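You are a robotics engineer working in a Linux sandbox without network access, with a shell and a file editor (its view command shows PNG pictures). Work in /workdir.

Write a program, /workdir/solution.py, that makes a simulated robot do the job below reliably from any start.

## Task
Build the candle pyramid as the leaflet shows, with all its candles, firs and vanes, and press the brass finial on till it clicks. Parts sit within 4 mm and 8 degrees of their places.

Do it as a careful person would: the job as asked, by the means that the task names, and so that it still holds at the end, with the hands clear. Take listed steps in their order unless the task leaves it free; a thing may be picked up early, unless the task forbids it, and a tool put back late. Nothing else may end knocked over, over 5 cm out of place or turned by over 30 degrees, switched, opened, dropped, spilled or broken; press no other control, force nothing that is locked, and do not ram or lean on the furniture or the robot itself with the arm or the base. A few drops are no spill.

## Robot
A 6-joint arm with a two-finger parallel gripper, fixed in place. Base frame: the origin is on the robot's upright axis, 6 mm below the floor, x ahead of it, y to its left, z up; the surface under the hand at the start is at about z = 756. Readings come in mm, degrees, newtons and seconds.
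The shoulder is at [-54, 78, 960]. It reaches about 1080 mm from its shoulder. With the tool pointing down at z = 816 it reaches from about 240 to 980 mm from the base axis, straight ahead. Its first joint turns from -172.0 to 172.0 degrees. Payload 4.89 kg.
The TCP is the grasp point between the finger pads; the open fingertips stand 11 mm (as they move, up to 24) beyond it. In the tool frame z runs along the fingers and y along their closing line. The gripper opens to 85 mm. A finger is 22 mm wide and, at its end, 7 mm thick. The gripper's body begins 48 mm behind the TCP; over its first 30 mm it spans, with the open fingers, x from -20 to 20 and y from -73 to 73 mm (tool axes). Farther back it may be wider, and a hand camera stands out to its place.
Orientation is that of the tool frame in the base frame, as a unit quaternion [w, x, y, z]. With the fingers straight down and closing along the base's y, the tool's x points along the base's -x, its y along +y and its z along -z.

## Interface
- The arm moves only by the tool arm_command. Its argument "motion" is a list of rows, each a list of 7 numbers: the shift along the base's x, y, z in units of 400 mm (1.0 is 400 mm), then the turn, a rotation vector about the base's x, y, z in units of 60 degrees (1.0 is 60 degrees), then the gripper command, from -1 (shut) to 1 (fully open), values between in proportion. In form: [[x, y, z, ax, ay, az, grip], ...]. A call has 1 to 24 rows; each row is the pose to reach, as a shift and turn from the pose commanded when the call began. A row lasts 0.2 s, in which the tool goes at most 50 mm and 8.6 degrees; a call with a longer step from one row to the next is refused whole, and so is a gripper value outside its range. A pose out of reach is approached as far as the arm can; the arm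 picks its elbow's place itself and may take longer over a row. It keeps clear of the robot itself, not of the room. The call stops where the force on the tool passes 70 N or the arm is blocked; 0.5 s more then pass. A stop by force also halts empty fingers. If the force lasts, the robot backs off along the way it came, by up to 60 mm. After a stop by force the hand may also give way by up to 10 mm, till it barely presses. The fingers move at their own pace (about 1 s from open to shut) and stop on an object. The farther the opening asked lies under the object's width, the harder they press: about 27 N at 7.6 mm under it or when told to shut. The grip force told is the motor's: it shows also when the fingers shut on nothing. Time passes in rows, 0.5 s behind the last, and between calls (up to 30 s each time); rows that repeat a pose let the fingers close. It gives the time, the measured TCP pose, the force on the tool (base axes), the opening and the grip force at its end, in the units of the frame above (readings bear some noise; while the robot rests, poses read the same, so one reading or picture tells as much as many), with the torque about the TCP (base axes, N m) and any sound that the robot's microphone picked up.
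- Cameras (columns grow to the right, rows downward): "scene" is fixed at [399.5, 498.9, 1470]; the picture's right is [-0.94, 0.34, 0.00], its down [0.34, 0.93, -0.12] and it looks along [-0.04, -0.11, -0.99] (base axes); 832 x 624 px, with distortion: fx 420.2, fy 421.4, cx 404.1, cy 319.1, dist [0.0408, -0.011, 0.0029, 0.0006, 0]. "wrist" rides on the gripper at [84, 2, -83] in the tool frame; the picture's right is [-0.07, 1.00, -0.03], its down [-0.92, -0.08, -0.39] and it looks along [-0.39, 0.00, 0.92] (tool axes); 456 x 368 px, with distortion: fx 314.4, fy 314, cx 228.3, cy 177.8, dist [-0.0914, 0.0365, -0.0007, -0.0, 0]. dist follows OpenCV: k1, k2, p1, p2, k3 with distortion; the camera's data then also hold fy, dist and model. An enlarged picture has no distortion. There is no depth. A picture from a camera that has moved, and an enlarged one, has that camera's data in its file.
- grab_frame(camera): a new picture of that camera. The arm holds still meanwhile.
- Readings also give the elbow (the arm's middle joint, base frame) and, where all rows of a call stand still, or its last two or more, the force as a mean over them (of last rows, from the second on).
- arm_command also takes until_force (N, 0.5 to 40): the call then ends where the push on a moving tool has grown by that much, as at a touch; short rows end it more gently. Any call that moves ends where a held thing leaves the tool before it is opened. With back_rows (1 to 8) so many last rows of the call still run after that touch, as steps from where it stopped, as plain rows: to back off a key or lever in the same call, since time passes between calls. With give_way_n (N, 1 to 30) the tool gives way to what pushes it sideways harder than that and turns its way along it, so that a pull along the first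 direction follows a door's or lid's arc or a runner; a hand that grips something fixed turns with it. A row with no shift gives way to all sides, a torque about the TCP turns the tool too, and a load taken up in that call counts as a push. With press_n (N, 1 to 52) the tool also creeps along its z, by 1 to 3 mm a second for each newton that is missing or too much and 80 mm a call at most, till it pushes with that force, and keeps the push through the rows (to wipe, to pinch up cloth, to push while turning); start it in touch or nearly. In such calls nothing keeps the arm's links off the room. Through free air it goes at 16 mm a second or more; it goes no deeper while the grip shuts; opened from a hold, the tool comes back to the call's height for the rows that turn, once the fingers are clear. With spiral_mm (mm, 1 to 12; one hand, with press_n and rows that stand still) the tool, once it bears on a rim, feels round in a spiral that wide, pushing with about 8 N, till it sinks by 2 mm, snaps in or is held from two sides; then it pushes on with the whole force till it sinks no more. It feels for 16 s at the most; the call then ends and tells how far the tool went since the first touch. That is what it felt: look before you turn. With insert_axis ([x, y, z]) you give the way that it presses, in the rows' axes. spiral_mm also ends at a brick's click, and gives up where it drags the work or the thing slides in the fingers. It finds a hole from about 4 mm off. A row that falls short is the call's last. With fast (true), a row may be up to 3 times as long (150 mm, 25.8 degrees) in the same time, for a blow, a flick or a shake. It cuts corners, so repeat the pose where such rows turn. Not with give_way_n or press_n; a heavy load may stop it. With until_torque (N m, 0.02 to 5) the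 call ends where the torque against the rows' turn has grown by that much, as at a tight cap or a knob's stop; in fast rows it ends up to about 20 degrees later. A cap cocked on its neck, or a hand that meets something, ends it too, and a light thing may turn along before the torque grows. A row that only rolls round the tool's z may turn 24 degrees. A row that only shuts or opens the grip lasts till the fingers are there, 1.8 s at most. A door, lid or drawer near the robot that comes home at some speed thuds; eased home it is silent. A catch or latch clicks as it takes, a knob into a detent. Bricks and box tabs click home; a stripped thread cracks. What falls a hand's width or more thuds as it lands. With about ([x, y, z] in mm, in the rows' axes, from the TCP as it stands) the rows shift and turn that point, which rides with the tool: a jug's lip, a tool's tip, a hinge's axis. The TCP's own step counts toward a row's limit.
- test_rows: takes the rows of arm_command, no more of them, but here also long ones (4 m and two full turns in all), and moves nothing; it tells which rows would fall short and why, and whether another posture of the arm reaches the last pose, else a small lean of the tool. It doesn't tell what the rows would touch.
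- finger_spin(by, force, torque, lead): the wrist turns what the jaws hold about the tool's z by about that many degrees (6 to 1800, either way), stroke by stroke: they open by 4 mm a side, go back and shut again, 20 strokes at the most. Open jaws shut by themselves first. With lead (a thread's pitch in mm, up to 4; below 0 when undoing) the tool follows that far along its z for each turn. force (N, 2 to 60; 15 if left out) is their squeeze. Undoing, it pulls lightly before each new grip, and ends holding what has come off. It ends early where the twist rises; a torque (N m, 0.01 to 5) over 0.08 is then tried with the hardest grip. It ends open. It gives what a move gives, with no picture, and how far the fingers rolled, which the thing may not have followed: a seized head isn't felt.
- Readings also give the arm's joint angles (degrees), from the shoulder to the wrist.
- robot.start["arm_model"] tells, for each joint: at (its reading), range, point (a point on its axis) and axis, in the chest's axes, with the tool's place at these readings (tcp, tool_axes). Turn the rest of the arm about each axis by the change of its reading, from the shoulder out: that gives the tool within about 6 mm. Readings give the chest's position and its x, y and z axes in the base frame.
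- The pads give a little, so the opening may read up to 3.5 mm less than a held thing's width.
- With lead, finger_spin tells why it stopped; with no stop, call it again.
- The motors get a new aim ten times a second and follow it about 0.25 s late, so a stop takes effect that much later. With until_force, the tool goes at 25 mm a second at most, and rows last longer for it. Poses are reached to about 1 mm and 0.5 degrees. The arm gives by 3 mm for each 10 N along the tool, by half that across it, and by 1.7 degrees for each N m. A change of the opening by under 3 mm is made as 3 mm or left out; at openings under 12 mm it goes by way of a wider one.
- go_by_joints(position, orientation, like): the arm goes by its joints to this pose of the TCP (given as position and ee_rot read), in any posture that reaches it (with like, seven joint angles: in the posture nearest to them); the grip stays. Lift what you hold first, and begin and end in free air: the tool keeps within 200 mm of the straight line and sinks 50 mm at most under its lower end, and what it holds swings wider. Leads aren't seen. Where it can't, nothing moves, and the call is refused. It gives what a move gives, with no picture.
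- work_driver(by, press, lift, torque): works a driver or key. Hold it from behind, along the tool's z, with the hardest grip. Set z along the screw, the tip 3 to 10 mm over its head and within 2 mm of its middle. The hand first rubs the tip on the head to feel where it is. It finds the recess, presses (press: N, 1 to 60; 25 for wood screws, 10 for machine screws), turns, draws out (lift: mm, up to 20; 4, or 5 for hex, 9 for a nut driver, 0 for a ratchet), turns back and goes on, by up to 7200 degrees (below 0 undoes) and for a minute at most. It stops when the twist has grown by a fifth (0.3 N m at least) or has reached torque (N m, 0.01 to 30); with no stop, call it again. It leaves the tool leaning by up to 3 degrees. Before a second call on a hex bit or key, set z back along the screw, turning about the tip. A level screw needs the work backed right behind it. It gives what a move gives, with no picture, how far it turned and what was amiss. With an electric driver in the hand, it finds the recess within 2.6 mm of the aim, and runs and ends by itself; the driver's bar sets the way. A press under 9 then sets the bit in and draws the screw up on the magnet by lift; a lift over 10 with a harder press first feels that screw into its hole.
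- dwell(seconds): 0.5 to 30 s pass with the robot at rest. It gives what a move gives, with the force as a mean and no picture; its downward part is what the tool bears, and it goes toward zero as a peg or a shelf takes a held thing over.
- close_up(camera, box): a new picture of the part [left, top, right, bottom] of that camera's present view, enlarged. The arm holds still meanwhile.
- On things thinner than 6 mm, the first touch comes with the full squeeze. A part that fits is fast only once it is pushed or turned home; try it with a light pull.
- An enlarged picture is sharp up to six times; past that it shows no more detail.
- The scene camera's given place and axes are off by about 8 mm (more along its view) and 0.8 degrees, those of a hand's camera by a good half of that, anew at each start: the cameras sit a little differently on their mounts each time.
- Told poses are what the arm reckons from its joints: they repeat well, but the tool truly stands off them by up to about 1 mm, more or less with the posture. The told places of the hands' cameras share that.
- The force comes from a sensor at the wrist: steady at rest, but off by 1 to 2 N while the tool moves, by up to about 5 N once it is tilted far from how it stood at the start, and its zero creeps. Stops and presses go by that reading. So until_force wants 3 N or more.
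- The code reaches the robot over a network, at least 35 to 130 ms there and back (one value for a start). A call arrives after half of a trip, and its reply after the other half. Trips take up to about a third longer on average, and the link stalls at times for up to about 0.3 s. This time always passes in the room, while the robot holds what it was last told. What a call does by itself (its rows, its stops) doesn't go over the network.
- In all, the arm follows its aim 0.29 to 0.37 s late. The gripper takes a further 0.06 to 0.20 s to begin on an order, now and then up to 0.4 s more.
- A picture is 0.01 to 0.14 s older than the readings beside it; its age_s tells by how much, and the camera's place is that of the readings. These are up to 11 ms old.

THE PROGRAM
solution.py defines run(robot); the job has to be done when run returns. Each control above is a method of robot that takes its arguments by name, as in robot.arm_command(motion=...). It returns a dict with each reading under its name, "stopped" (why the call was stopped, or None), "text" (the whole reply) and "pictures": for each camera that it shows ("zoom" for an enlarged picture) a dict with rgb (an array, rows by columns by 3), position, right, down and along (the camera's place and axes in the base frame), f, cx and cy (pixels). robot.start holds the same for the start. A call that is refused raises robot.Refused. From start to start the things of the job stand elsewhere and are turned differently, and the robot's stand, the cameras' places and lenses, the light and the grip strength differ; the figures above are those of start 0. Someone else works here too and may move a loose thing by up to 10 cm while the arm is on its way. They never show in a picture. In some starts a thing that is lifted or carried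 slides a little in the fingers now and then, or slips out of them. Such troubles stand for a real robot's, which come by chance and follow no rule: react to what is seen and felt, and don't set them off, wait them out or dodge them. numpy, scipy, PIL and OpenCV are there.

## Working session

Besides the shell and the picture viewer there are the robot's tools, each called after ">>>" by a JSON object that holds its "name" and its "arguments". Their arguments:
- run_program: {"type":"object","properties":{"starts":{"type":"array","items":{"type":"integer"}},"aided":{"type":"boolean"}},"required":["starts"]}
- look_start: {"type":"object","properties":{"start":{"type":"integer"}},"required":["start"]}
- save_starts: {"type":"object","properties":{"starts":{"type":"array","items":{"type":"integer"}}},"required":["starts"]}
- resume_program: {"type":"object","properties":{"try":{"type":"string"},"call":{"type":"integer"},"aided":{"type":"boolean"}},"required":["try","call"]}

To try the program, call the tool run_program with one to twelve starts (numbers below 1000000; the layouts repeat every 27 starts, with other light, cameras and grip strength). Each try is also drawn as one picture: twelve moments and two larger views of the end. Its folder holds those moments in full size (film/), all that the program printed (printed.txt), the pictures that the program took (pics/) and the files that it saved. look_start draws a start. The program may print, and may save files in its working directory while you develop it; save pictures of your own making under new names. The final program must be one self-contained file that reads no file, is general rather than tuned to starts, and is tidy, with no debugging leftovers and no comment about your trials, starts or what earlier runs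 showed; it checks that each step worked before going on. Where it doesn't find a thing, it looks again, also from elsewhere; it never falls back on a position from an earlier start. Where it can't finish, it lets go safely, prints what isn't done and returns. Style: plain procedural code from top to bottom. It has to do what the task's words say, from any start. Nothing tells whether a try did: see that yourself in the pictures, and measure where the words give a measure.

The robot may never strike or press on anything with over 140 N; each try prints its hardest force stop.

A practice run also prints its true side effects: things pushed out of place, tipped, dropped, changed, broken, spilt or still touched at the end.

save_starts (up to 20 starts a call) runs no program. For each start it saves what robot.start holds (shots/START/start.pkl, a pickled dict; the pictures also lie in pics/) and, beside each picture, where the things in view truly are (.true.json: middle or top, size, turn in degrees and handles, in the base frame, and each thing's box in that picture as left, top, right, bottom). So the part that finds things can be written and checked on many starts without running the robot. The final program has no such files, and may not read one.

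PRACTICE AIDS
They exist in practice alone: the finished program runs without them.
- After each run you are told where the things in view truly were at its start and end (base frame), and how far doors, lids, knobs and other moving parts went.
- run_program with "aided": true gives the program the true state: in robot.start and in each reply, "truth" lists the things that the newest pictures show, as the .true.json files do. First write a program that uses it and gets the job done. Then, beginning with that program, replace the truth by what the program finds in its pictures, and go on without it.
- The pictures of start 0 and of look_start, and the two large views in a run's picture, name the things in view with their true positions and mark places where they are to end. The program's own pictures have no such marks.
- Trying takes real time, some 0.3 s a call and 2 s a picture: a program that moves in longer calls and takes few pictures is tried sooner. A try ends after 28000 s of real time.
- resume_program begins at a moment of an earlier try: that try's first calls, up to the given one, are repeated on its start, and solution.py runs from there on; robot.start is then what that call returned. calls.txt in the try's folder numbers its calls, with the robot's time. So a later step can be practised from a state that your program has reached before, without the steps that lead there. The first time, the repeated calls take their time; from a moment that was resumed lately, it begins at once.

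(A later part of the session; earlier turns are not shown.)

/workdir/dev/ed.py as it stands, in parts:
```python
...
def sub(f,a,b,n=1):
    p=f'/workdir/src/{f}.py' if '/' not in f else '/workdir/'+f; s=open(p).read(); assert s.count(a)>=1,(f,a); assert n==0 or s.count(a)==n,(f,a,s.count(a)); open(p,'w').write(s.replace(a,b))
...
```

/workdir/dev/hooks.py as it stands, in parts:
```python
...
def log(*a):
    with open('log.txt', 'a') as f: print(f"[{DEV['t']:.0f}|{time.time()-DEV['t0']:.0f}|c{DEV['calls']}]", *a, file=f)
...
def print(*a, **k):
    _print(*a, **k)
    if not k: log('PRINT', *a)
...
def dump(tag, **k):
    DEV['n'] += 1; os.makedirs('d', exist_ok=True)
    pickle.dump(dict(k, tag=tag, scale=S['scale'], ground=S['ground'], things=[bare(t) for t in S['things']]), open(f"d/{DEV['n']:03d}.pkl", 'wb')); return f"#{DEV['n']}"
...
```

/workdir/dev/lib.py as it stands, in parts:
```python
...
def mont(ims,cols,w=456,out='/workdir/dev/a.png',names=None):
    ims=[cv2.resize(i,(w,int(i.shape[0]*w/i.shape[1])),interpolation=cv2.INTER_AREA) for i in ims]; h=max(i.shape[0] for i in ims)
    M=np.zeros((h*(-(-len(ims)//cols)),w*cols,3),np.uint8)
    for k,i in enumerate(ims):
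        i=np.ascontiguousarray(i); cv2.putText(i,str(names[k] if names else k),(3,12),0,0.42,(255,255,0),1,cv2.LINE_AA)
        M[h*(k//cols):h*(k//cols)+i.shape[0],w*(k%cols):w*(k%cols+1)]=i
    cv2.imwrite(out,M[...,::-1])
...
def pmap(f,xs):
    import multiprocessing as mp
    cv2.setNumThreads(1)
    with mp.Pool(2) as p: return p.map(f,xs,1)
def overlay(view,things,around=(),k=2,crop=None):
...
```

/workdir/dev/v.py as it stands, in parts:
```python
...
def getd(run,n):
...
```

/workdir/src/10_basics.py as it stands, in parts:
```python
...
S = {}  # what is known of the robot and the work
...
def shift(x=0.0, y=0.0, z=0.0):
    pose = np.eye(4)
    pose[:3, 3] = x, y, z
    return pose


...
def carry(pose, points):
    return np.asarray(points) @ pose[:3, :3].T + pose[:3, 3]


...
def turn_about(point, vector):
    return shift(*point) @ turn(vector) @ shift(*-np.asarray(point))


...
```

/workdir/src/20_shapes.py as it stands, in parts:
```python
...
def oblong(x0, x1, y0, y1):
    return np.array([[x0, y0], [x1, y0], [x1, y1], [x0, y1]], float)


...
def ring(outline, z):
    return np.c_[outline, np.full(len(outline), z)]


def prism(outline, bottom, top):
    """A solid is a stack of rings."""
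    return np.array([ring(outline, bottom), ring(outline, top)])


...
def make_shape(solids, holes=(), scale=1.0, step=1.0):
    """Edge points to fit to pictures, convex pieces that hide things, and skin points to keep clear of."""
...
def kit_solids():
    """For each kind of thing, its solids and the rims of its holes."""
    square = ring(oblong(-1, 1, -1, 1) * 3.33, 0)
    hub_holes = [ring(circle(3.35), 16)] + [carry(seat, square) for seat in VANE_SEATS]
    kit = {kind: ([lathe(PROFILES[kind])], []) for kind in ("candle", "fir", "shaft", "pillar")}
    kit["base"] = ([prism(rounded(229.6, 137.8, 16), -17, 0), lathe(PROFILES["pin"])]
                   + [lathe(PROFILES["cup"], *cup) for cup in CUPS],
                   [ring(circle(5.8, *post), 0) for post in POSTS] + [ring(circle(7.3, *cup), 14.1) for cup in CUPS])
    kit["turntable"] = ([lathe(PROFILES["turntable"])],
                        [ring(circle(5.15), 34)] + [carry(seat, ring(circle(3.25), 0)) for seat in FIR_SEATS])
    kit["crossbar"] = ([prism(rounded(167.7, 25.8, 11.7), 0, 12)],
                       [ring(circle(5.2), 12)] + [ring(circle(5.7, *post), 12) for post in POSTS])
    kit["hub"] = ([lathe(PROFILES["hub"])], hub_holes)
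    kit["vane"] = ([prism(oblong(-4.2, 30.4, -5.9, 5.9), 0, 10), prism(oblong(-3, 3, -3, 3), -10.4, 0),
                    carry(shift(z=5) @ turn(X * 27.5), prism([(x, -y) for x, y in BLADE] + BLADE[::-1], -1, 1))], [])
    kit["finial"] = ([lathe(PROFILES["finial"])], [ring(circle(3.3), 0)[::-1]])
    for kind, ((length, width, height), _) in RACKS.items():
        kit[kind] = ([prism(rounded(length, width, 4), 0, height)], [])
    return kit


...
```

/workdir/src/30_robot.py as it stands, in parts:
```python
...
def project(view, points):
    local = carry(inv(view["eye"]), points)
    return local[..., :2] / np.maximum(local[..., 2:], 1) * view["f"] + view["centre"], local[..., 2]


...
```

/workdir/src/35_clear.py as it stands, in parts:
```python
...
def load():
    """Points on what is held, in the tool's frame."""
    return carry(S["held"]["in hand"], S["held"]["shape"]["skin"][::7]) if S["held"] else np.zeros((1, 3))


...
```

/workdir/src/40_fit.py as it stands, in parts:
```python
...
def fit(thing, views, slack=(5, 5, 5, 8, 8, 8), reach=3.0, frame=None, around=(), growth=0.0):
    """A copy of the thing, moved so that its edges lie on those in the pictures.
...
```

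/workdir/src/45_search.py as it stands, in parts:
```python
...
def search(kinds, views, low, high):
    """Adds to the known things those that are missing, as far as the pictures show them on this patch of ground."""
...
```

```bash
cd /workdir && grep "fit vane 2" runs/*/log.txt | awk '{for(i=1;i<=NF;i++) if($i ~ /^tilt/){t=substr($i,5)+0; z=substr($(i+1),2)+0; if(t>12 && z<100) print $1,$2,$(i-3),$i,$(i+1)}}' | sed 's/runs.//; s/.log.txt:[^ ]*//' | grep -E "^0(1[5-9]|2)" | tr '\n' ';'; echo; for r in runs/0{15,16,17,19,20,22,23,24,25}*; do [ -d $r/d ] && echo -n "$(basename $r):$(ls $r/d | wc -l) "; done
```

```text
015_start136 #91 s0.67 tilt32.3 z4.3;015_start139 #98 s0.62 tilt32.4 z5.0;015_start139 #132 s0.66 tilt31.7 z11.9;015_start139 #140 s0.68 tilt33.1 z11.8;015_start139 #144 s0.69 tilt32.8 z12.6;015_start139 #145 s0.68 tilt32.3 z11.9;015_start139 #152 s0.61 tilt27.3 z0.8;015_start139 #153 s0.53 tilt40.9 z-3.5;015_start139 #154 s0.65 tilt42.3 z-2.1;015_start139 #155 s0.66 tilt42.4 z-1.9;015_start139 #156 s0.72 tilt41.5 z-1.8;015_start139 #157 s0.72 tilt41.5 z-3.2;015_start139 #158 s0.55 tilt41.1 z-3.1;015_start149 #86 s0.67 tilt32.7 z3.5;015_start149 #120 s0.73 tilt32.1 z12.3;015_start149 #123 s0.72 tilt32.2 z12.4;015_start149 #126 s0.69 tilt32.5 z12.0;015_start149 #129 s0.70 tilt33.2 z12.0;015_start149 #136 s0.73 tilt32.1 z11.4;015_start149 #140 s0.71 tilt32.3 z12.8;015_start149 #141 s0.69 tilt32.2 z12.9;015_start155 #102 s0.61 tilt31.9 z4.2;015_start155 #106 s0.67 tilt32.1 z13.0;015_start155 #135 s0.72 tilt32.1 z12.4;015_start155 #139 s0.66 tilt32.6 z12.6;015_start155 #140 s0.72 tilt32.0 z12.5;015_start155 #148 s0.24 tilt97.4 z-11.5;015_start155 #150 s0.23 tilt64.8 z3.9;015_start155 #152 s0.30 tilt101.8 z-7.4;015_start155 #154 s0.30 tilt95.8 z-0.5;015_start155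 #156 s0.20 tilt51.0 z-12.3;015_start155 #158 s0.26 tilt105.0 z-3.4;015_start155 #160 s0.12 tilt15.6 z-1.6;016_start119 #1 s0.70 tilt33.5 z4.4;016_start119 #7 s0.70 tilt32.3 z12.5;016_start119 #13 s0.69 tilt32.5 z11.9;016_start119 #14 s0.68 tilt32.2 z12.9;016_start119 #16 s0.70 tilt32.5 z12.2;016_start122 #1 s0.64 tilt32.7 z4.6;016_start122 #7 s0.75 tilt32.6 z12.5;016_start122 #13 s0.70 tilt32.4 z12.8;016_start122 #14 s0.75 tilt32.8 z12.6;016_start122 #15 s0.76 tilt33.0 z12.0;016_start127 #1 s0.68 tilt32.6 z4.5;016_start127 #7 s0.70 tilt32.4 z12.5;016_start127 #13 s0.67 tilt32.4 z12.5;016_start127 #14 s0.72 tilt32.4 z12.7;016_start127 #20 s0.73 tilt57.3 z8.1;016_start134 #1 s0.68 tilt31.5 z4.0;016_start134 #7 s0.75 tilt32.0 z13.0;016_start134 #13 s0.74 tilt31.9 z12.6;016_start134 #14 s0.75 tilt31.7 z12.9;016_start134 #15 s0.72 tilt32.0 z13.3;017_start165 #109 s0.65 tilt33.0 z3.6;017_start171 #72 s0.28 tilt17.1 z9.5;017_start171 #74 s0.08 tilt45.9 z-1.3;017_start171 #76 s0.02 tilt20.5 z7.1;017_start171 #119 s0.28 tilt105.9 z-4.4;017_start171 #133 s0.26 tilt171.2 z9.9;017_start174 #112 s0.63 tilt29.7 z4.6;017_start174 #147 s0.70 tilt32.1 z11.2;017_start174 #151 s0.65 tilt32.6 z12.1;017_start174 #152 s0.69 tilt32.4 z11.6;017_start180 #107 s0.62 tilt31.5 z4.6;019_start189 #108 s0.66 tilt32.5 z3.6;019_start193 #1 s0.71 tilt31.6 z3.0;019_start193 #93 s0.66 tilt32.3 z4.1;019_start193 #136 s0.72 tilt32.3 z12.6;019_start193 #140 s0.74 tilt73.0 z6.5;019_start193 #141 s0.71 tilt35.3 z13.4;019_start193 #142 s0.84 tilt32.2 z12.6;019_start193 #185 s0.70 tilt31.8 z12.2;019_start193 #188 s0.71 tilt31.9 z12.9;019_start193 #197 s0.69 tilt31.9 z11.7;019_start194 #109 s0.66 tilt31.5 z3.8;019_start194 #173 s0.25 tilt158.3 z6.2;019_start194 #174 s0.22 tilt163.1 z5.3;019_start194 #176 s0.26 tilt81.6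 z28.4;019_start194 #178 s0.21 tilt73.3 z3.2;019_start194 #179 s0.33 tilt12.5 z-21.4;019_start194 #181 s0.31 tilt97.5 z3.0;019_start194 #182 s0.23 tilt80.8 z-3.5;019_start194 #183 s0.32 tilt29.2 z-2.6;019_start194 #184 s0.34 tilt34.4 z-9.4;019_start194 #185 s0.32 tilt34.4 z-1.9;019_start194 #186 s0.24 tilt24.4 z5.3;019_start194 #187 s0.21 tilt38.7 z-4.8;019_start194 #188 s0.20 tilt72.6 z0.7;019_start194 #189 s0.21 tilt73.9 z3.3;019_start194 #190 s0.18 tilt98.5 z10.4;019_start194 #191 s0.16 tilt71.0 z-15.1;019_start194 #192 s0.28 tilt38.0 z-3.8;019_start194 #193 s0.29 tilt34.8 z-1.4;019_start194 #194 s0.23 tilt72.1 z-4.6;019_start194 #195 s0.28 tilt30.2 z-3.0;019_start194 #196 s0.31 tilt33.4 z-3.8;019_start194 #197 s0.31 tilt97.4 z2.7;019_start194 #198 s0.19 tilt108.8 z-4.2;019_start194 #199 s0.24 tilt40.8 z-2.3;019_start194 #200 s0.27 tilt44.8 z-2.9;019_start194 #201 s0.25 tilt27.7 z-5.9;019_start194 #202 s0.21 tilt71.3 z-1.5;019_start194 #203 s0.34 tilt31.4 z-5.7;019_start194 #204 s0.18 tilt30.7 z2.8;019_start194 #205 s0.22 tilt42.4 z-0.9;019_start194 #206 s0.30 tilt36.9 z-3.5;019_start194 #207 s0.21 tilt105.3 z0.5;019_start194 #208 s0.20 tilt34.6 z10.5;019_start194 #209 s0.28 tilt32.9 z-2.3;019_start194 #210 s0.25 tilt23.5 z-5.3;019_start194 #211 s0.37 tilt78.1 z-6.0;019_start194 #212 s0.31 tilt97.5 z2.2;019_start194 #213 s0.32 tilt32.2 z-1.2;019_start194 #214 s0.27 tilt82.1 z-2.8;019_start194 #215 s0.19 tilt66.4 z-1.0;019_start194 #216 s0.28 tilt77.0 z-14.1;019_start194 #217 s0.29 tilt40.8 z7.1;019_start194 #218 s0.27 tilt71.3 z25.2;019_start194 #219 s0.27 tilt20.4 z-4.1;019_start194 #220 s0.29 tilt26.0 z-4.7;019_start194 #221 s0.29 tilt30.9 z0.4;019_start194 #222 s0.21 tilt71.8 z-10.6;019_start194 #223 s0.31 tilt31.0 z-8.4;019_start194 #224 s0.30 tilt34.4 z-4.3;019_start194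 #225 s0.15 tilt103.0 z4.8;019_start194 #226 s0.21 tilt81.2 z1.4;019_start194 #227 s0.30 tilt33.4 z-2.9;019_start194 #228 s0.31 tilt97.5 z2.9;019_start194 #229 s0.19 tilt72.7 z3.6;019_start194 #230 s0.19 tilt71.6 z16.4;019_start194 #231 s0.23 tilt70.6 z23.6;019_start194 #232 s0.18 tilt75.1 z40.8;019_start194 #233 s0.21 tilt72.9 z0.1;019_start194 #234 s0.27 tilt23.4 z-4.1;019_start194 #235 s0.34 tilt34.9 z-13.6;019_start194 #236 s0.30 tilt37.4 z-2.1;019_start194 #237 s0.32 tilt35.2 z-3.9;019_start194 #238 s0.18 tilt38.9 z16.4;019_start194 #239 s0.29 tilt35.4 z-3.0;019_start194 #240 s0.24 tilt36.0 z-4.3;019_start194 #241 s0.30 tilt31.3 z-2.4;019_start194 #242 s0.30 tilt32.2 z-3.3;019_start194 #243 s0.31 tilt97.5 z4.7;019_start194 #244 s0.21 tilt65.4 z-7.6;019_start194 #245 s0.17 tilt73.2 z-12.7;019_start194 #246 s0.26 tilt80.7 z13.0;019_start194 #247 s0.23 tilt54.9 z-15.1;019_start194 #248 s0.28 tilt20.9 z-4.0;019_start194 #249 s0.17 tilt73.8 z-10.8;019_start194 #250 s0.17 tilt38.1 z14.3;019_start194 #251 s0.27 tilt23.6 z-4.6;019_start194 #252 s0.32 tilt33.8 z-11.8;019_start194 #253 s0.25 tilt97.6 z30.3;019_start194 #254 s0.22 tilt71.2 z-10.4;019_start194 #255 s0.26 tilt32.7 z-2.4;019_start194 #256 s0.18 tilt46.6 z-11.6;019_start194 #257 s0.24 tilt25.9 z-6.9;019_start194 #258 s0.28 tilt30.3 z-3.3;019_start194 #259 s0.23 tilt71.4 z3.7;019_start194 #260 s0.32 tilt31.1 z-3.2;019_start194 #261 s0.25 tilt64.3 z-6.3;019_start194 #262 s0.35 tilt31.8 z-3.9;019_start194 #263 s0.31 tilt97.4 z3.6;019_start194 #264 s0.28 tilt20.7 z-4.8;019_start194 #265 s0.16 tilt72.8 z-5.9;019_start194 #266 s0.25 tilt94.4 z-11.7;019_start194 #267 s0.29 tilt34.7 z-10.8;019_start194 #268 s0.19 tilt64.8 z4.6;019_start194 #269 s0.30 tilt27.3 z-6.8;019_start194 #270 s0.25 tilt27.8 z-5.7;019_start194 #272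 s0.21 tilt41.5 z0.1;019_start194 #273 s0.27 tilt28.8 z-2.2;019_start194 #274 s0.24 tilt72.3 z-8.1;019_start194 #275 s0.25 tilt77.3 z4.1;019_start194 #276 s0.30 tilt34.2 z-3.1;019_start194 #277 s0.31 tilt77.0 z-0.4;019_start194 #278 s0.18 tilt64.5 z3.2;019_start194 #279 s0.30 tilt114.8 z-6.1;019_start194 #280 s0.31 tilt97.6 z3.1;019_start194 #281 s0.20 tilt30.7 z5.7;019_start194 #282 s0.27 tilt23.1 z-3.9;019_start194 #283 s0.20 tilt71.5 z1.8;019_start194 #284 s0.31 tilt33.1 z-4.7;019_start194 #285 s0.28 tilt30.1 z-3.2;019_start194 #286 s0.29 tilt31.9 z-4.0;019_start194 #287 s0.17 tilt105.3 z1.9;019_start194 #288 s0.31 tilt97.6 z3.4;019_start194 #289 s0.30 tilt34.9 z-2.5;019_start194 #290 s0.25 tilt101.4 z1.0;019_start194 #291 s0.21 tilt82.2 z2.9;019_start194 #292 s0.22 tilt59.9 z-28.9;019_start194 #293 s0.30 tilt37.8 z-3.5;019_start194 #294 s0.30 tilt34.1 z-3.4;019_start194 #295 s0.30 tilt30.3 z-5.4;019_start194 #296 s0.24 tilt45.6 z-1.3;019_start194 #297 s0.27 tilt20.3 z-4.4;019_start194 #298 s0.21 tilt73.0 z1.1;019_start194 #299 s0.22 tilt110.2 z3.7;019_start197 #100 s0.73 tilt31.9 z5.0;019_start197 #145 s0.78 tilt31.7 z12.6;019_start197 #146 s0.66 tilt32.1 z12.6;019_start197 #172 s0.28 tilt84.4 z-6.8;019_start197 #173 s0.27 tilt83.7 z-5.7;019_start197 #174 s0.21 tilt98.5 z7.4;019_start197 #175 s0.25 tilt97.3 z2.9;019_start197 #176 s0.29 tilt97.7 z7.0;019_start197 #177 s0.24 tilt91.3 z9.2;019_start197 #178 s0.20 tilt38.0 z13.2;019_start197 #179 s0.26 tilt81.7 z3.8;019_start197 #180 s0.26 tilt91.4 z2.1;019_start197 #182 s0.24 tilt65.5 z0.5;019_start197 #183 s0.25 tilt56.4 z1.0;019_start197 #184 s0.26 tilt21.8 z-2.5;019_start197 #186 s0.29 tilt36.4 z-4.2;019_start197 #187 s0.26 tilt106.2 z11.5;019_start197 #188 s0.26 tilt112.2 z7.6;019_start197 #189 s0.29 tilt108.1 z-2.7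;019_start197 #190 s0.17 tilt55.5 z1.4;019_start197 #191 s0.24 tilt92.3 z-5.5;019_start197 #192 s0.25 tilt106.8 z10.8;019_start197 #193 s0.31 tilt56.6 z4.2;019_start197 #194 s0.30 tilt55.2 z2.4;019_start197 #195 s0.25 tilt88.5 z-3.0;019_start197 #196 s0.25 tilt22.0 z-5.8;019_start197 #197 s0.27 tilt20.3 z-6.0;019_start197 #199 s0.23 tilt89.2 z-3.3;019_start197 #202 s0.25 tilt67.3 z-3.9;019_start197 #203 s0.26 tilt106.1 z11.1;019_start197 #204 s0.25 tilt21.9 z-4.1;019_start197 #205 s0.29 tilt107.9 z-2.4;019_start197 #206 s0.26 tilt111.5 z9.4;019_start197 #207 s0.23 tilt55.3 z-5.1;019_start197 #208 s0.25 tilt114.0 z6.9;019_start197 #209 s0.36 tilt92.4 z-4.8;019_start197 #210 s0.24 tilt96.9 z-1.1;019_start197 #211 s0.18 tilt85.8 z-6.4;019_start197 #213 s0.24 tilt21.6 z-5.8;019_start197 #214 s0.22 tilt83.5 z-3.2;019_start197 #215 s0.24 tilt67.9 z-3.3;019_start197 #218 s0.75 tilt12.1 z1.8;019_start197 #236 s0.81 tilt12.1 z1.4;019_start198 #73 s0.39 tilt17.7 z5.5;019_start198 #77 s0.08 tilt13.0 z15.4;019_start198 #79 s0.13 tilt20.6 z26.2;019_start199 #133 s0.66 tilt38.2 z25.4;019_start199 #138 s0.75 tilt31.3 z11.4;019_start199 #153 s0.72 tilt32.0 z11.8;019_start199 #162 s0.74 tilt31.7 z11.4;019_start199 #166 s0.71 tilt32.0 z11.8;019_start199 #167 s0.75 tilt31.9 z12.1;019_start199 #175 s0.74 tilt32.1 z11.5;019_start200 #94 s0.73 tilt31.9 z4.3;019_start209 #111 s0.68 tilt31.9 z3.2;019_start209 #154 s0.32 tilt172.2 z33.8;019_start209 #155 s0.34 tilt50.0 z-2.4;019_start209 #158 s0.35 tilt32.6 z0.6;019_start209 #162 s0.32 tilt92.2 z7.5;019_start209 #163 s0.30 tilt93.5 z9.6;019_start209 #164 s0.26 tilt104.2 z7.8;019_start209 #165 s0.25 tilt100.4 z7.7;019_start209 #166 s0.33 tilt100.5 z6.7;019_start209 #168 s0.31 tilt92.8 z8.2;019_start209 #169 s0.24 tilt100.3 z6.5;019_start209 #171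 s0.07 tilt110.2 z-13.4;019_start209 #173 s0.38 tilt92.5 z15.5;019_start209 #174 s0.28 tilt59.1 z-2.1;019_start209 #175 s0.32 tilt99.7 z13.8;019_start209 #176 s0.36 tilt92.0 z15.5;019_start209 #177 s0.27 tilt103.2 z9.9;019_start209 #178 s0.24 tilt102.2 z7.3;019_start209 #179 s0.31 tilt56.2 z-16.7;019_start209 #180 s0.27 tilt103.3 z10.6;019_start209 #181 s0.24 tilt100.0 z-4.6;019_start209 #182 s0.31 tilt97.9 z23.8;019_start209 #183 s0.36 tilt91.5 z15.7;019_start209 #184 s0.33 tilt93.0 z8.2;019_start209 #185 s0.33 tilt93.6 z6.5;019_start209 #186 s0.23 tilt106.9 z-1.7;019_start209 #187 s0.27 tilt65.9 z-11.3;019_start209 #188 s0.32 tilt100.4 z6.7;019_start209 #189 s0.21 tilt103.2 z8.4;019_start209 #190 s0.29 tilt102.5 z6.2;019_start209 #191 s0.25 tilt100.2 z7.4;019_start209 #192 s0.32 tilt104.0 z6.0;019_start209 #193 s0.09 tilt54.3 z-12.5;019_start209 #194 s0.33 tilt92.9 z16.0;019_start209 #195 s0.28 tilt97.6 z18.1;019_start209 #196 s0.25 tilt67.9 z-9.6;019_start209 #197 s0.23 tilt92.2 z-2.1;019_start209 #198 s0.28 tilt103.1 z10.0;019_start209 #199 s0.27 tilt103.7 z10.6;019_start209 #200 s0.28 tilt105.7 z8.9;019_start209 #201 s0.28 tilt100.8 z-3.2;019_start209 #202 s0.24 tilt94.8 z-4.0;019_start209 #203 s0.26 tilt105.9 z9.0;019_start209 #204 s0.28 tilt94.2 z-7.3;019_start209 #205 s0.36 tilt93.5 z15.2;019_start209 #206 s0.24 tilt103.1 z8.4;019_start209 #207 s0.29 tilt104.8 z6.1;019_start209 #208 s0.30 tilt101.0 z6.2;019_start209 #209 s0.26 tilt100.5 z-2.7;019_start209 #210 s0.25 tilt100.2 z7.7;019_start209 #211 s0.27 tilt103.4 z10.1;019_start209 #212 s0.08 tilt66.1 z-11.1;019_start209 #213 s0.26 tilt23.7 z-4.8;019_start209 #214 s0.36 tilt91.9 z15.9;019_start209 #215 s0.33 tilt92.6 z7.7;019_start209 #216 s0.29 tilt100.5 z2.1;019_start209 #217 s0.24 tilt106.2 z0.7;019_start209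 #218 s0.23 tilt102.8 z7.3;019_start209 #219 s0.26 tilt80.3 z3.8;019_start209 #220 s0.28 tilt103.5 z10.3;019_start209 #221 s0.25 tilt122.0 z-3.1;019_start209 #222 s0.27 tilt104.1 z-2.4;019_start209 #223 s0.10 tilt52.2 z-10.3;019_start209 #226 s0.36 tilt92.2 z15.3;019_start209 #227 s0.32 tilt92.8 z5.5;019_start209 #228 s0.28 tilt56.2 z-19.8;019_start209 #229 s0.26 tilt66.2 z-8.8;019_start209 #230 s0.28 tilt100.8 z-2.0;019_start209 #231 s0.25 tilt103.7 z7.7;019_start209 #232 s0.21 tilt100.8 z5.1;019_start209 #233 s0.27 tilt103.7 z10.4;019_start209 #234 s0.27 tilt106.4 z5.7;019_start209 #235 s0.07 tilt126.0 z6.7;019_start209 #236 s0.24 tilt102.5 z7.6;019_start209 #237 s0.28 tilt26.4 z-3.8;019_start209 #238 s0.33 tilt92.6 z6.8;019_start209 #239 s0.32 tilt94.1 z12.8;019_start209 #240 s0.33 tilt104.6 z6.5;019_start209 #241 s0.25 tilt94.7 z-4.4;019_start209 #242 s0.23 tilt96.0 z-7.4;019_start209 #243 s0.32 tilt100.2 z6.7;019_start209 #244 s0.25 tilt110.8 z3.5;019_start209 #245 s0.24 tilt99.0 z3.8;019_start209 #246 s0.24 tilt102.7 z8.0;019_start209 #247 s0.09 tilt73.5 z0.9;019_start209 #248 s0.32 tilt92.0 z7.3;019_start209 #249 s0.25 tilt53.4 z-2.6;019_start209 #250 s0.27 tilt100.7 z10.4;019_start209 #251 s0.30 tilt38.4 z-5.1;019_start209 #252 s0.32 tilt100.5 z6.3;019_start209 #253 s0.23 tilt92.4 z-2.3;019_start209 #254 s0.27 tilt104.8 z6.1;019_start209 #255 s0.25 tilt103.7 z15.1;019_start209 #256 s0.24 tilt86.8 z-8.4;019_start209 #257 s0.23 tilt98.1 z-0.6;019_start209 #258 s0.33 tilt93.4 z6.6;019_start209 #259 s0.26 tilt60.6 z1.4;019_start209 #260 s0.34 tilt90.7 z-18.3;019_start209 #261 s0.24 tilt92.4 z-2.5;019_start209 #262 s0.25 tilt102.2 z8.0;019_start209 #263 s0.27 tilt104.5 z3.4;019_start209 #264 s0.32 tilt100.2 z6.5;019_start209 #265 s0.25 tilt99.2 z3.6;019_start209 #266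 s0.28 tilt100.9 z8.1;019_start209 #267 s0.32 tilt92.3 z7.7;019_start209 #268 s0.25 tilt105.8 z8.7;019_start209 #269 s0.09 tilt52.3 z-10.8;020_start220 #94 s0.62 tilt32.1 z3.6;020_start221 #104 s0.65 tilt32.5 z4.5;020_start224 #152 s0.65 tilt31.9 z4.5;020_start224 #161 s0.11 tilt50.3 z-6.7;020_start224 #162 s0.20 tilt17.9 z-4.2;020_start224 #163 s0.15 tilt19.6 z10.8;020_start224 #164 s0.24 tilt97.4 z-3.6;020_start224 #165 s0.23 tilt21.9 z-8.9;020_start224 #166 s0.23 tilt23.8 z9.1;020_start224 #167 s0.24 tilt96.9 z-3.6;020_start224 #168 s0.20 tilt105.0 z2.6;020_start224 #171 s0.25 tilt101.1 z4.5;020_start224 #172 s0.21 tilt12.4 z-1.8;020_start224 #206 s0.71 tilt32.1 z12.8;020_start232 #93 s0.61 tilt31.9 z4.5;020_start232 #102 s0.69 tilt29.7 z4.6;020_start233 #95 s0.64 tilt32.5 z4.2;020_start237 #102 s0.60 tilt32.4 z4.1;020_start238 #94 s0.63 tilt31.8 z4.4;020_start238 #102 s0.65 tilt28.8 z4.2;020_start239 #103 s0.68 tilt31.4 z4.0;020_start239 #148 s0.74 tilt12.2 z1.5;020_start239 #157 s0.59 tilt72.7 z6.4;020_start239 #161 s0.03 tilt32.9 z15.0;020_start239 #163 s0.69 tilt32.2 z11.9;022_start246 #119 s0.67 tilt32.7 z4.0;022_start248 #117 s0.62 tilt31.8 z4.3;022_start251 #108 s0.63 tilt44.5 z1.7;022_start251 #113 s0.66 tilt32.9 z12.3;022_start251 #114 s0.60 tilt31.7 z4.2;022_start251 #154 s0.65 tilt32.7 z12.2;022_start251 #158 s0.64 tilt32.7 z12.3;022_start251 #159 s0.64 tilt32.1 z12.1;022_start263 #126 s0.64 tilt36.7 z3.5;022_start263 #134 s0.68 tilt31.9 z3.5;022_start263 #167 s0.65 tilt32.6 z4.0;022_start263 #168 s0.63 tilt30.5 z3.5;022_start263 #173 s0.70 tilt32.0 z12.2;022_start263 #174 s0.67 tilt31.7 z12.5;023_start264 #96 s0.61 tilt32.6 z3.9;023_start265 #98 s0.61 tilt32.0 z3.9;023_start265 #106 s0.64 tilt29.6 z4.1;023_start266 #100 s0.04 tilt133.6 z5.9;023_start266 #142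 s0.75 tilt31.0 z4.7;023_start266 #143 s0.81 tilt31.6 z3.7;023_start266 #144 s0.58 tilt31.1 z1.8;023_start266 #145 s0.78 tilt31.2 z4.0;023_start266 #146 s0.77 tilt32.1 z4.5;023_start266 #147 s0.69 tilt32.3 z3.6;023_start269 #102 s0.65 tilt32.2 z4.0;023_start269 #146 s0.74 tilt32.8 z10.7;023_start269 #151 s0.66 tilt32.3 z11.1;023_start269 #152 s0.66 tilt32.2 z11.9;023_start270 #2 s0.61 tilt72.6 z-1.0;023_start270 #97 s0.64 tilt72.5 z-2.2;023_start270 #101 s0.71 tilt31.7 z12.7;023_start270 #142 s0.76 tilt31.2 z11.7;023_start270 #143 s0.74 tilt31.4 z11.7;023_start270 #144 s0.68 tilt32.1 z11.3;023_start270 #145 s0.71 tilt31.7 z14.4;023_start270 #146 s0.75 tilt33.0 z12.7;023_start270 #150 s0.69 tilt33.4 z12.0;023_start278 #106 s0.60 tilt42.2 z2.7;023_start278 #111 s0.66 tilt32.7 z12.0;023_start278 #112 s0.64 tilt31.7 z4.4;023_start278 #153 s0.67 tilt32.3 z11.8;023_start278 #157 s0.64 tilt32.0 z12.6;023_start278 #158 s0.64 tilt31.9 z11.7;023_start288 #101 s0.60 tilt31.8 z4.0;023_start290 #119 s0.61 tilt42.3 z3.4;023_start290 #128 s0.68 tilt32.1 z4.1;023_start290 #133 s0.74 tilt33.1 z11.9;023_start290 #166 s0.66 tilt31.5 z12.7;024_start265 #10 s0.01 tilt27.8 z-0.1;024_start265 #12 s0.69 tilt29.7 z4.1;024_start265 #16 s0.76 tilt30.9 z12.3;024_start265 #17 s0.75 tilt30.9 z12.3;024_start265 #21 s0.76 tilt30.8 z12.0;024_start265 #22 s0.76 tilt30.7 z12.1;024_start265 #26 s0.76 tilt30.9 z12.2;024_start265 #27 s0.73 tilt30.4 z11.7;024_start265 #31 s0.75 tilt30.8 z12.2;024_start266 #2 s0.76 tilt32.2 z4.4;024_start266 #6 s0.78 tilt31.4 z12.0;024_start266 #7 s0.71 tilt31.9 z13.6;024_start266 #11 s0.76 tilt31.4 z12.2;024_start266 #12 s0.73 tilt31.9 z13.6;024_start266 #14 s0.76 tilt31.5 z12.5;024_start266 #18 s0.79 tilt31.6 z12.3;024_start266 #19 s0.79 tilt31.6 z12.3;024_start266 #23 s0.74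 tilt31.7 z12.3;024_start270 #3 s0.63 tilt72.4 z-2.4;024_start270 #6 s0.63 tilt72.5 z-1.9;024_start270 #10 s0.72 tilt31.2 z12.3;024_start270 #11 s0.62 tilt31.2 z11.5;024_start270 #15 s0.66 tilt31.0 z12.0;024_start270 #16 s0.72 tilt30.9 z11.9;024_start270 #20 s0.70 tilt31.3 z12.2;024_start270 #21 s0.71 tilt31.0 z11.9;024_start270 #25 s0.71 tilt31.2 z12.1;024_start270 #26 s0.70 tilt31.0 z12.0;024_start270 #30 s0.73 tilt30.9 z11.9;024_start278 #11 s0.64 tilt45.0 z3.4;024_start278 #12 s0.64 tilt45.2 z2.2;024_start278 #17 s0.71 tilt31.2 z12.4;024_start278 #18 s0.68 tilt33.2 z5.3;024_start278 #19 s0.72 tilt33.2 z4.0;024_start278 #20 s0.70 tilt33.4 z4.4;025_start10611 #93 s0.67 tilt33.1 z3.5;025_start188119 #117 s0.78 tilt16.8 z19.3;025_start188119 #121 s0.71 tilt167.7 z11.9;025_start188119 #122 s0.70 tilt167.9 z11.2;025_start188119 #126 s0.53 tilt175.1 z14.6;025_start188119 #127 s0.77 tilt167.6 z10.6;025_start188119 #131 s0.71 tilt169.6 z11.5;025_start188119 #132 s0.72 tilt167.7 z10.6;025_start188119 #136 s0.51 tilt178.4 z11.5;025_start188119 #169 s0.74 tilt168.2 z11.8;025_start188119 #173 s0.71 tilt170.1 z12.6;025_start188119 #174 s0.70 tilt167.8 z11.2;025_start188119 #178 s0.70 tilt170.2 z12.1;025_start188119 #179 s0.73 tilt168.2 z11.7;025_start188119 #183 s0.70 tilt169.5 z13.9;025_start188119 #184 s0.66 tilt168.0 z11.1;025_start188119 #188 s0.68 tilt168.5 z12.0;025_start188119 #189 s0.74 tilt167.4 z11.2;025_start188119 #191 s0.76 tilt167.5 z11.1;025_start188119 #193 s0.76 tilt167.7 z11.4;025_start188119 #195 s0.73 tilt167.5 z11.5;025_start188119 #197 s0.75 tilt167.6 z11.2;025_start188119 #199 s0.76 tilt167.6 z11.2;025_start279 #5 s0.64 tilt72.9 z-2.2;025_start522692 #105 s0.65 tilt33.1 z3.7;025_start532859 #2 s0.59 tilt32.5 z3.9;025_start532859 #107 s0.66 tilt32.5 z3.8;025_start535459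 #94 s0.66 tilt32.4 z4.4;025_start535459 #102 s0.69 tilt29.9 z3.5;025_start549536 #102 s0.66 tilt32.3 z3.9;025_start579964 #92 s0.61 tilt32.3 z4.4;025_start719276 #98 s0.72 tilt32.9 z3.6;025_start90817 #96 s0.67 tilt32.0 z4.2;025_start90817 #104 s0.66 tilt29.2 z4.1;025_start975359 #92 s0.66 tilt32.9 z3.4;
015_start135:76 015_start136:139 015_start138:86 015_start139:158 015_start144:90 015_start149:154 015_start153:86 015_start155:163 016_start119:16 016_start122:15 016_start127:20 016_start134:15 017_start162:210 017_start165:162 017_start170:27 017_start171:155 017_start174:165 017_start180:177 017_start182:248 017_start187:156 019_start189:162 019_start193:205 019_start194:299 019_start197:244 019_start198:86 019_start199:189 019_start200:158 019_start202:153 019_start209:270 019_start214:191 020_start220:148 020_start221:158 020_start222:148 020_start223:178 020_start224:220 020_start231:144 020_start232:148 020_start233:150 020_start237:157 020_start238:148 020_start239:178 020_start240:164 022_start245:95 022_start246:173 022_start248:171 022_start250:157 022_start251:173 022_start263:196 023_start264:150 023_start265:152 023_start266:147 023_start267:152 023_start268:169 023_start269:166 023_start270:164 023_start272:171 023_start277:154 023_start278:172 023_start288:155 023_start290:180 024_start265:31 024_start266:23 024_start270:30 024_start278:20 025_start10611:147 025_start188119:200 025_start25306:156 025_start279:72 025_start522692:160 025_start532859:161 025_start535459:148 025_start549536:156 025_start579964:146 025_start719276:153 025_start90817:150 025_start975359:147 
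```

```bash
cd /workdir && cat > dev/t_flip.py <<'EOF'
exec(open('/workdir/dev/v.py').read())
import re
J=[]
for f in sorted(glob.glob('/workdir/runs/02[345]*/log.txt')):
    run=f.split('/')[-2]; k=0
    for l in open(f):
        m=re.search(r'#(\d+) fit vane 2 .* s(\S+) m\S+ n\d+ tilt(\S+) z(\S+)',l)
        if m and float(m[2])>.55 and float(m[4])<100:
            k+=1
            if '188119' in run and float(m[3])>12 or k%5==1: J.append((run,int(m[1])))
def one(a):
    d=getd(*a); t=d['found']; V=d['views']; out=[]
    peg=make_shape([prism(oblong(-3,3,-3,3),-10.4,0)],(),S['scale'])
    for flip in (np.eye(4),turn_about(Z*5*S['scale'],X*180)):
        fits=[fit(dict(t,pose=shift(*o)@t['pose']@flip),V,(5,5,4,8,8,8),around=d['around']) for o in (0*X,3*X,-3*X,3*Y,-3*Y,3*Z,-3*Z)]
        f=max(fits,key=lambda f:f['support'])
        p=fit(dict(f,shape=peg),V,[0]*6,0.5,around=d['around']+[f])
        out.append((f['support'],p['support'],p['shown'],f['pose'][2,2]))
    return a,out
R=pmap(one,J)
pickle.dump(R,open('/tmp/flip.pkl','wb'))
for a,o in R:
    if '188119' in a[0] or o[0][0]-o[1][0]<0.04 or o[1][1]>0.3: print(a[0][9:],a[1],' | '.join('s%.2f peg%.2f n%.0f up%.1f'%x for x in o))
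print(len(R))
EOF
time python3 dev/t_flip.py
```

```text
270 2 s0.61 peg0.22 n69 up0.3 | s0.58 peg0.02 n82 up-0.3
188119 105 s0.81 peg0.00 n0 up1.0 | s0.69 peg0.03 n98 up-1.0
188119 117 s0.78 peg0.22 n4 up1.0 | s0.71 peg0.11 n100 up-1.0
188119 121 s0.71 peg0.24 n100 up-1.0 | s0.74 peg0.10 n42 up1.0
188119 122 s0.70 peg0.27 n100 up-1.0 | s0.72 peg0.01 n35 up1.0
188119 127 s0.77 peg0.44 n90 up-1.0 | s0.80 peg0.72 n8 up1.0
188119 131 s0.72 peg0.24 n100 up-1.0 | s0.74 peg0.09 n42 up1.0
188119 132 s0.72 peg0.46 n90 up-1.0 | s0.74 peg0.77 n8 up1.0
188119 153 s0.81 peg0.00 n0 up1.0 | s0.70 peg0.02 n98 up-1.0
188119 169 s0.74 peg0.27 n100 up-1.0 | s0.77 peg0.04 n36 up1.0
188119 173 s0.75 peg0.18 n100 up-1.0 | s0.77 peg0.07 n43 up1.0
188119 174 s0.70 peg0.29 n100 up-1.0 | s0.73 peg0.01 n36 up1.0
188119 178 s0.73 peg0.22 n100 up-1.0 | s0.76 peg0.10 n42 up1.0
188119 179 s0.73 peg0.24 n100 up-1.0 | s0.76 peg0.03 n35 up1.0
188119 183 s0.72 peg0.28 n100 up-1.0 | s0.73 peg0.07 n45 up1.0
188119 184 s0.66 peg0.29 n40 up-1.0 | s0.68 peg0.50 n8 up1.0
188119 188 s0.69 peg0.16 n88 up-1.0 | s0.73 peg0.17 n30 up1.0
188119 189 s0.74 peg0.37 n91 up-1.0 | s0.77 peg0.60 n10 up1.0
188119 191 s0.76 peg0.37 n91 up-1.0 | s0.80 peg0.49 n10 up1.0
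188119 193 s0.76 peg0.36 n90 up-1.0 | s0.80 peg0.40 n8 up1.0
188119 195 s0.73 peg0.33 n90 up-1.0 | s0.77 peg0.53 n8 up1.0
188119 197 s0.75 peg0.37 n90 up-1.0 | s0.79 peg0.42 n9 up1.0
188119 199 s0.76 peg0.39 n90 up-1.0 | s0.79 peg0.41 n10 up1.0
78
real	0m18.682s
user	0m35.595s
sys	0m0.335s
```

```bash
cd /workdir && cat > /tmp/b.py <<'EOF'
exec(open('/workdir/dev/v.py').read())
ims=[]
for n in (117,122,127):
    d=getd('025_start188119',n); t=d['found']; V=d['views']
    if n==117:
        t=max([fit(dict(t,pose=shift(*o)@t['pose']@turn_about(Z*5*S['scale'],X*180)),V,(5,5,4,8,8,8),around=d['around']) for o in (0*X,3*X,-3*X,3*Y,-3*Y,3*Z,-3*Z)],key=lambda f:f['support'])
    for v in V:
        for T in ([],[t]):
            im=overlay(v,T,d['around'],k=3); c=project(v,carry(t['pose'],np.array([[5,0,0.]])))[0][0]*3
            ims.append(cv2.getRectSubPix(im,(420,420),tuple(c.tolist())))
mont(ims,4,330)
EOF
python3 /tmp/b.py
```

```text
(no output)
```

View /workdir/dev/a.png

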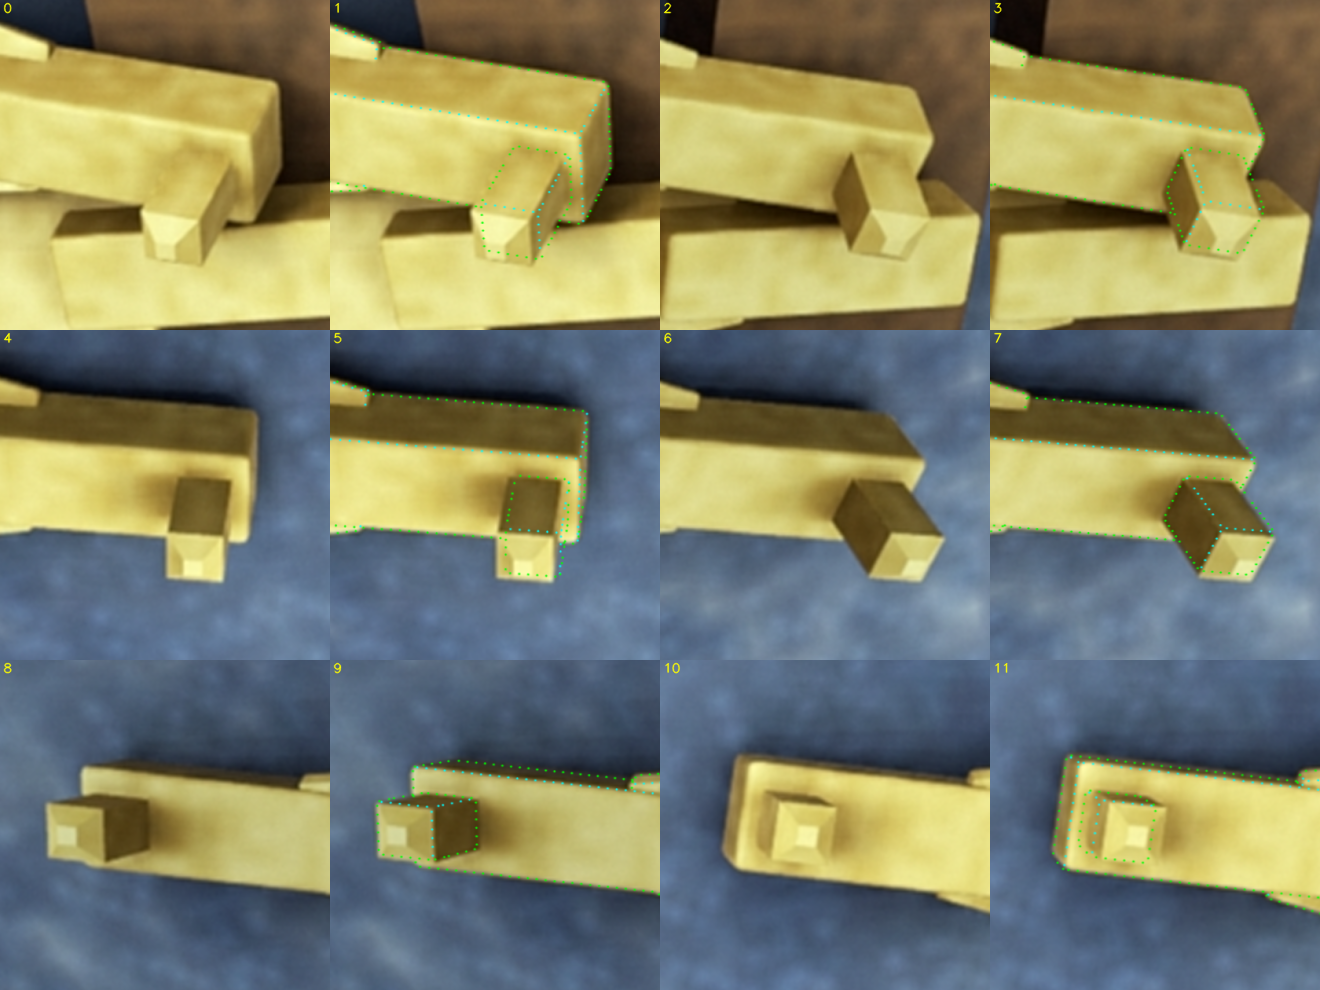

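```bash
cd /workdir && cat > /tmp/c.py <<'EOF'
exec(open('/workdir/dev/v.py').read())
D=[]
for n in (121,122,127,131,132,169,179,189):
    d=getd('025_start188119',n); D.append(d)
def sc(x0,h,l,tl,th):
    sq=oblong(-1,1,-1,1)
    peg=make_shape([np.array([ring(sq*th+[x0,0],-l-tl),ring(sq*h+[x0,0],-l),ring(sq*h+[x0,0],0)])],(),S['scale'])
    return np.mean([fit(dict(d['found'],shape=peg),d['views'],[0]*6,0.5,around=d['around'])['support'] for d in D])
p=[0.7,3,10.4,2,1]
for it in range(2):
  for i,vals in enumerate((np.arange(0.2,1.3,.1),np.arange(2.7,3.4,.1),np.arange(9.4,12,.3),np.arange(0.5,4.1,.5),np.arange(.6,1.6,.2))):
    r=[(sc(*p[:i],v,*p[i+1:]),v) for v in vals]; p[i]=max(r)[1]
    if it: print(i,' '.join('%.1f:%.2f'%(v,s) for s,v in r))
print(p,S['scale'])
EOF
time python3 /tmp/c.py; grep -h "insert vane" runs/02[35]*/log.txt | sed 's/.*got \[//; s/\]//' | awk '{x+=$1;y+=$2;xx+=$1*$1;yy+=$2*$2;n++} END{print n,x/n,y/n,sqrt(xx/n),sqrt(yy/n)}'; grep -h "insert vane" runs/02[35]*/log.txt | grep -vc "\[0. 0.\]"; grep -h "seated vane" runs/02[35]*/log.txt | sed 's/.*vane \[//; s/\].*//' | awk '{x+=$1;y+=$2;z+=$3;n++} END{print n,x/n,y/n,z/n}'
```

```text
0 0.2:0.38 0.3:0.42 0.4:0.47 0.5:0.52 0.6:0.57 0.7:0.59 0.8:0.59 0.9:0.56 1.0:0.52 1.1:0.47 1.2:0.41
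1 2.7:0.42 2.8:0.50 2.9:0.57 3.0:0.59 3.1:0.55 3.2:0.46 3.3:0.36
2 9.4:0.42 9.7:0.43 10.0:0.44 10.3:0.46 10.6:0.48 10.9:0.52 11.2:0.56 11.5:0.60 11.8:0.59
3 0.5:0.60 1.0:0.55 1.5:0.52 2.0:0.54 2.5:0.52 3.0:0.50 3.5:0.48 4.0:0.44
4 0.6:0.60 0.8:0.60 1.0:0.60 1.2:0.60 1.4:0.60
[np.float64(0.7000000000000002), np.float64(3.0000000000000004), np.float64(11.500000000000005), np.float64(0.5), np.float64(1.4000000000000004)] 0.9503968470175443
136 0.165221 -0.00977941 0.320653 0.308587
0
136 -0.234706 0.0158824 1.12882
real	0m3.217s
user	0m3.278s
sys	0m0.084s
```

```bash
cd /workdir && cat > /tmp/e.py <<'EOF'
exec(open('/workdir/dev/ed.py').read())
sub('20_shapes','''    kit["vane"] = ([prism(oblong(-4.2, 30.4, -5.9, 5.9), 0, 10), prism(oblong(-3, 3, -3, 3), -10.4, 0),''',
'''    kit["vane"] = ([prism(oblong(-4.2, 30.4, -5.9, 5.9), 0, 10), prism(oblong(-2.3, 3.7, -3, 3), -11.6, 0),''')
EOF
cat dev/ed.py; python3 /tmp/e.py && time python3 dev/t_flip.py && python3 -c "
import pickle,numpy as np
R=pickle.load(open('/tmp/flip.pkl','rb')); print(np.sort([o[0][0]-o[1][0] for a,o in R if o[0][3]>0]).round(2))"
```

```text
import re
def sub(f,a,b,n=1):
    p=f'/workdir/src/{f}.py' if '/' not in f else '/workdir/'+f; s=open(p).read(); assert s.count(a)>=1,(f,a); assert n==0 or s.count(a)==n,(f,a,s.count(a)); open(p,'w').write(s.replace(a,b))
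def fn(f,name,text):
    """replace a whole top-level function"""
    p=f'/workdir/src/{f}.py'; s=open(p).read(); m=re.search(r'^def %s\(.*?(?=^\n\n\S|\n\n\Z|\Z)'%name,s,re.S|re.M); assert m,(f,name)
    e=m.end(); rest=s[e:].lstrip('\n'); t=text.strip('\n')
    open(p,'w').write(s[:m.start()]+(t+'\n\n\n' if t else '')+rest)
188119 105 s0.80 peg0.00 n0 up1.0 | s0.69 peg0.01 n78 up-1.0
188119 117 s0.78 peg0.24 n4 up1.0 | s0.75 peg0.08 n74 up-1.0
188119 121 s0.78 peg0.23 n74 up-1.0 | s0.74 peg0.11 n38 up1.0
188119 122 s0.75 peg0.21 n74 up-1.0 | s0.73 peg0.01 n32 up1.0
188119 127 s0.79 peg0.47 n62 up-1.0 | s0.79 peg0.71 n8 up1.0
188119 131 s0.77 peg0.24 n74 up-1.0 | s0.74 peg0.10 n37 up1.0
188119 132 s0.74 peg0.47 n62 up-1.0 | s0.74 peg0.77 n8 up1.0
188119 153 s0.81 peg0.00 n0 up1.0 | s0.70 peg0.01 n78 up-1.0
188119 169 s0.79 peg0.22 n74 up-1.0 | s0.76 peg0.03 n32 up1.0
188119 173 s0.80 peg0.21 n74 up-1.0 | s0.77 peg0.08 n38 up1.0
188119 174 s0.76 peg0.20 n74 up-1.0 | s0.74 peg0.01 n32 up1.0
188119 178 s0.79 peg0.22 n74 up-1.0 | s0.76 peg0.11 n38 up1.0
188119 179 s0.78 peg0.22 n74 up-1.0 | s0.76 peg0.03 n32 up1.0
188119 183 s0.76 peg0.21 n74 up-1.0 | s0.74 peg0.08 n40 up1.0
188119 184 s0.67 peg0.33 n34 up-1.0 | s0.68 peg0.47 n8 up1.0
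188119 188 s0.73 peg0.16 n76 up-1.0 | s0.74 peg0.16 n30 up1.0
188119 189 s0.76 peg0.46 n63 up-1.0 | s0.77 peg0.59 n10 up1.0
188119 191 s0.77 peg0.45 n64 up-1.0 | s0.79 peg0.45 n10 up1.0
188119 193 s0.78 peg0.42 n62 up-1.0 | s0.80 peg0.36 n8 up1.0
188119 195 s0.75 peg0.40 n62 up-1.0 | s0.77 peg0.48 n8 up1.0
188119 197 s0.78 peg0.45 n64 up-1.0 | s0.80 peg0.40 n9 up1.0
188119 199 s0.78 peg0.46 n64 up-1.0 | s0.80 peg0.37 n10 up1.0
78
[0.03 0.06 0.07 0.07 0.08 0.08 0.08 0.08 0.08 0.09 0.09 0.09 0.09 0.09
 0.09 0.09 0.09 0.09 0.09 0.09 0.09 0.1  0.1  0.1  0.1  0.1  0.1  0.1
 0.1  0.1  0.1  0.1  0.1  0.11 0.11 0.11 0.11 0.11 0.11 0.11 0.11 0.11
 0.11 0.11 0.11 0.12 0.12 0.12 0.12 0.12 0.12 0.12 0.12 0.12 0.12 0.12
 0.12 0.13 0.13]
real	0m18.255s
user	0m34.719s
sys	0m0.357s
```

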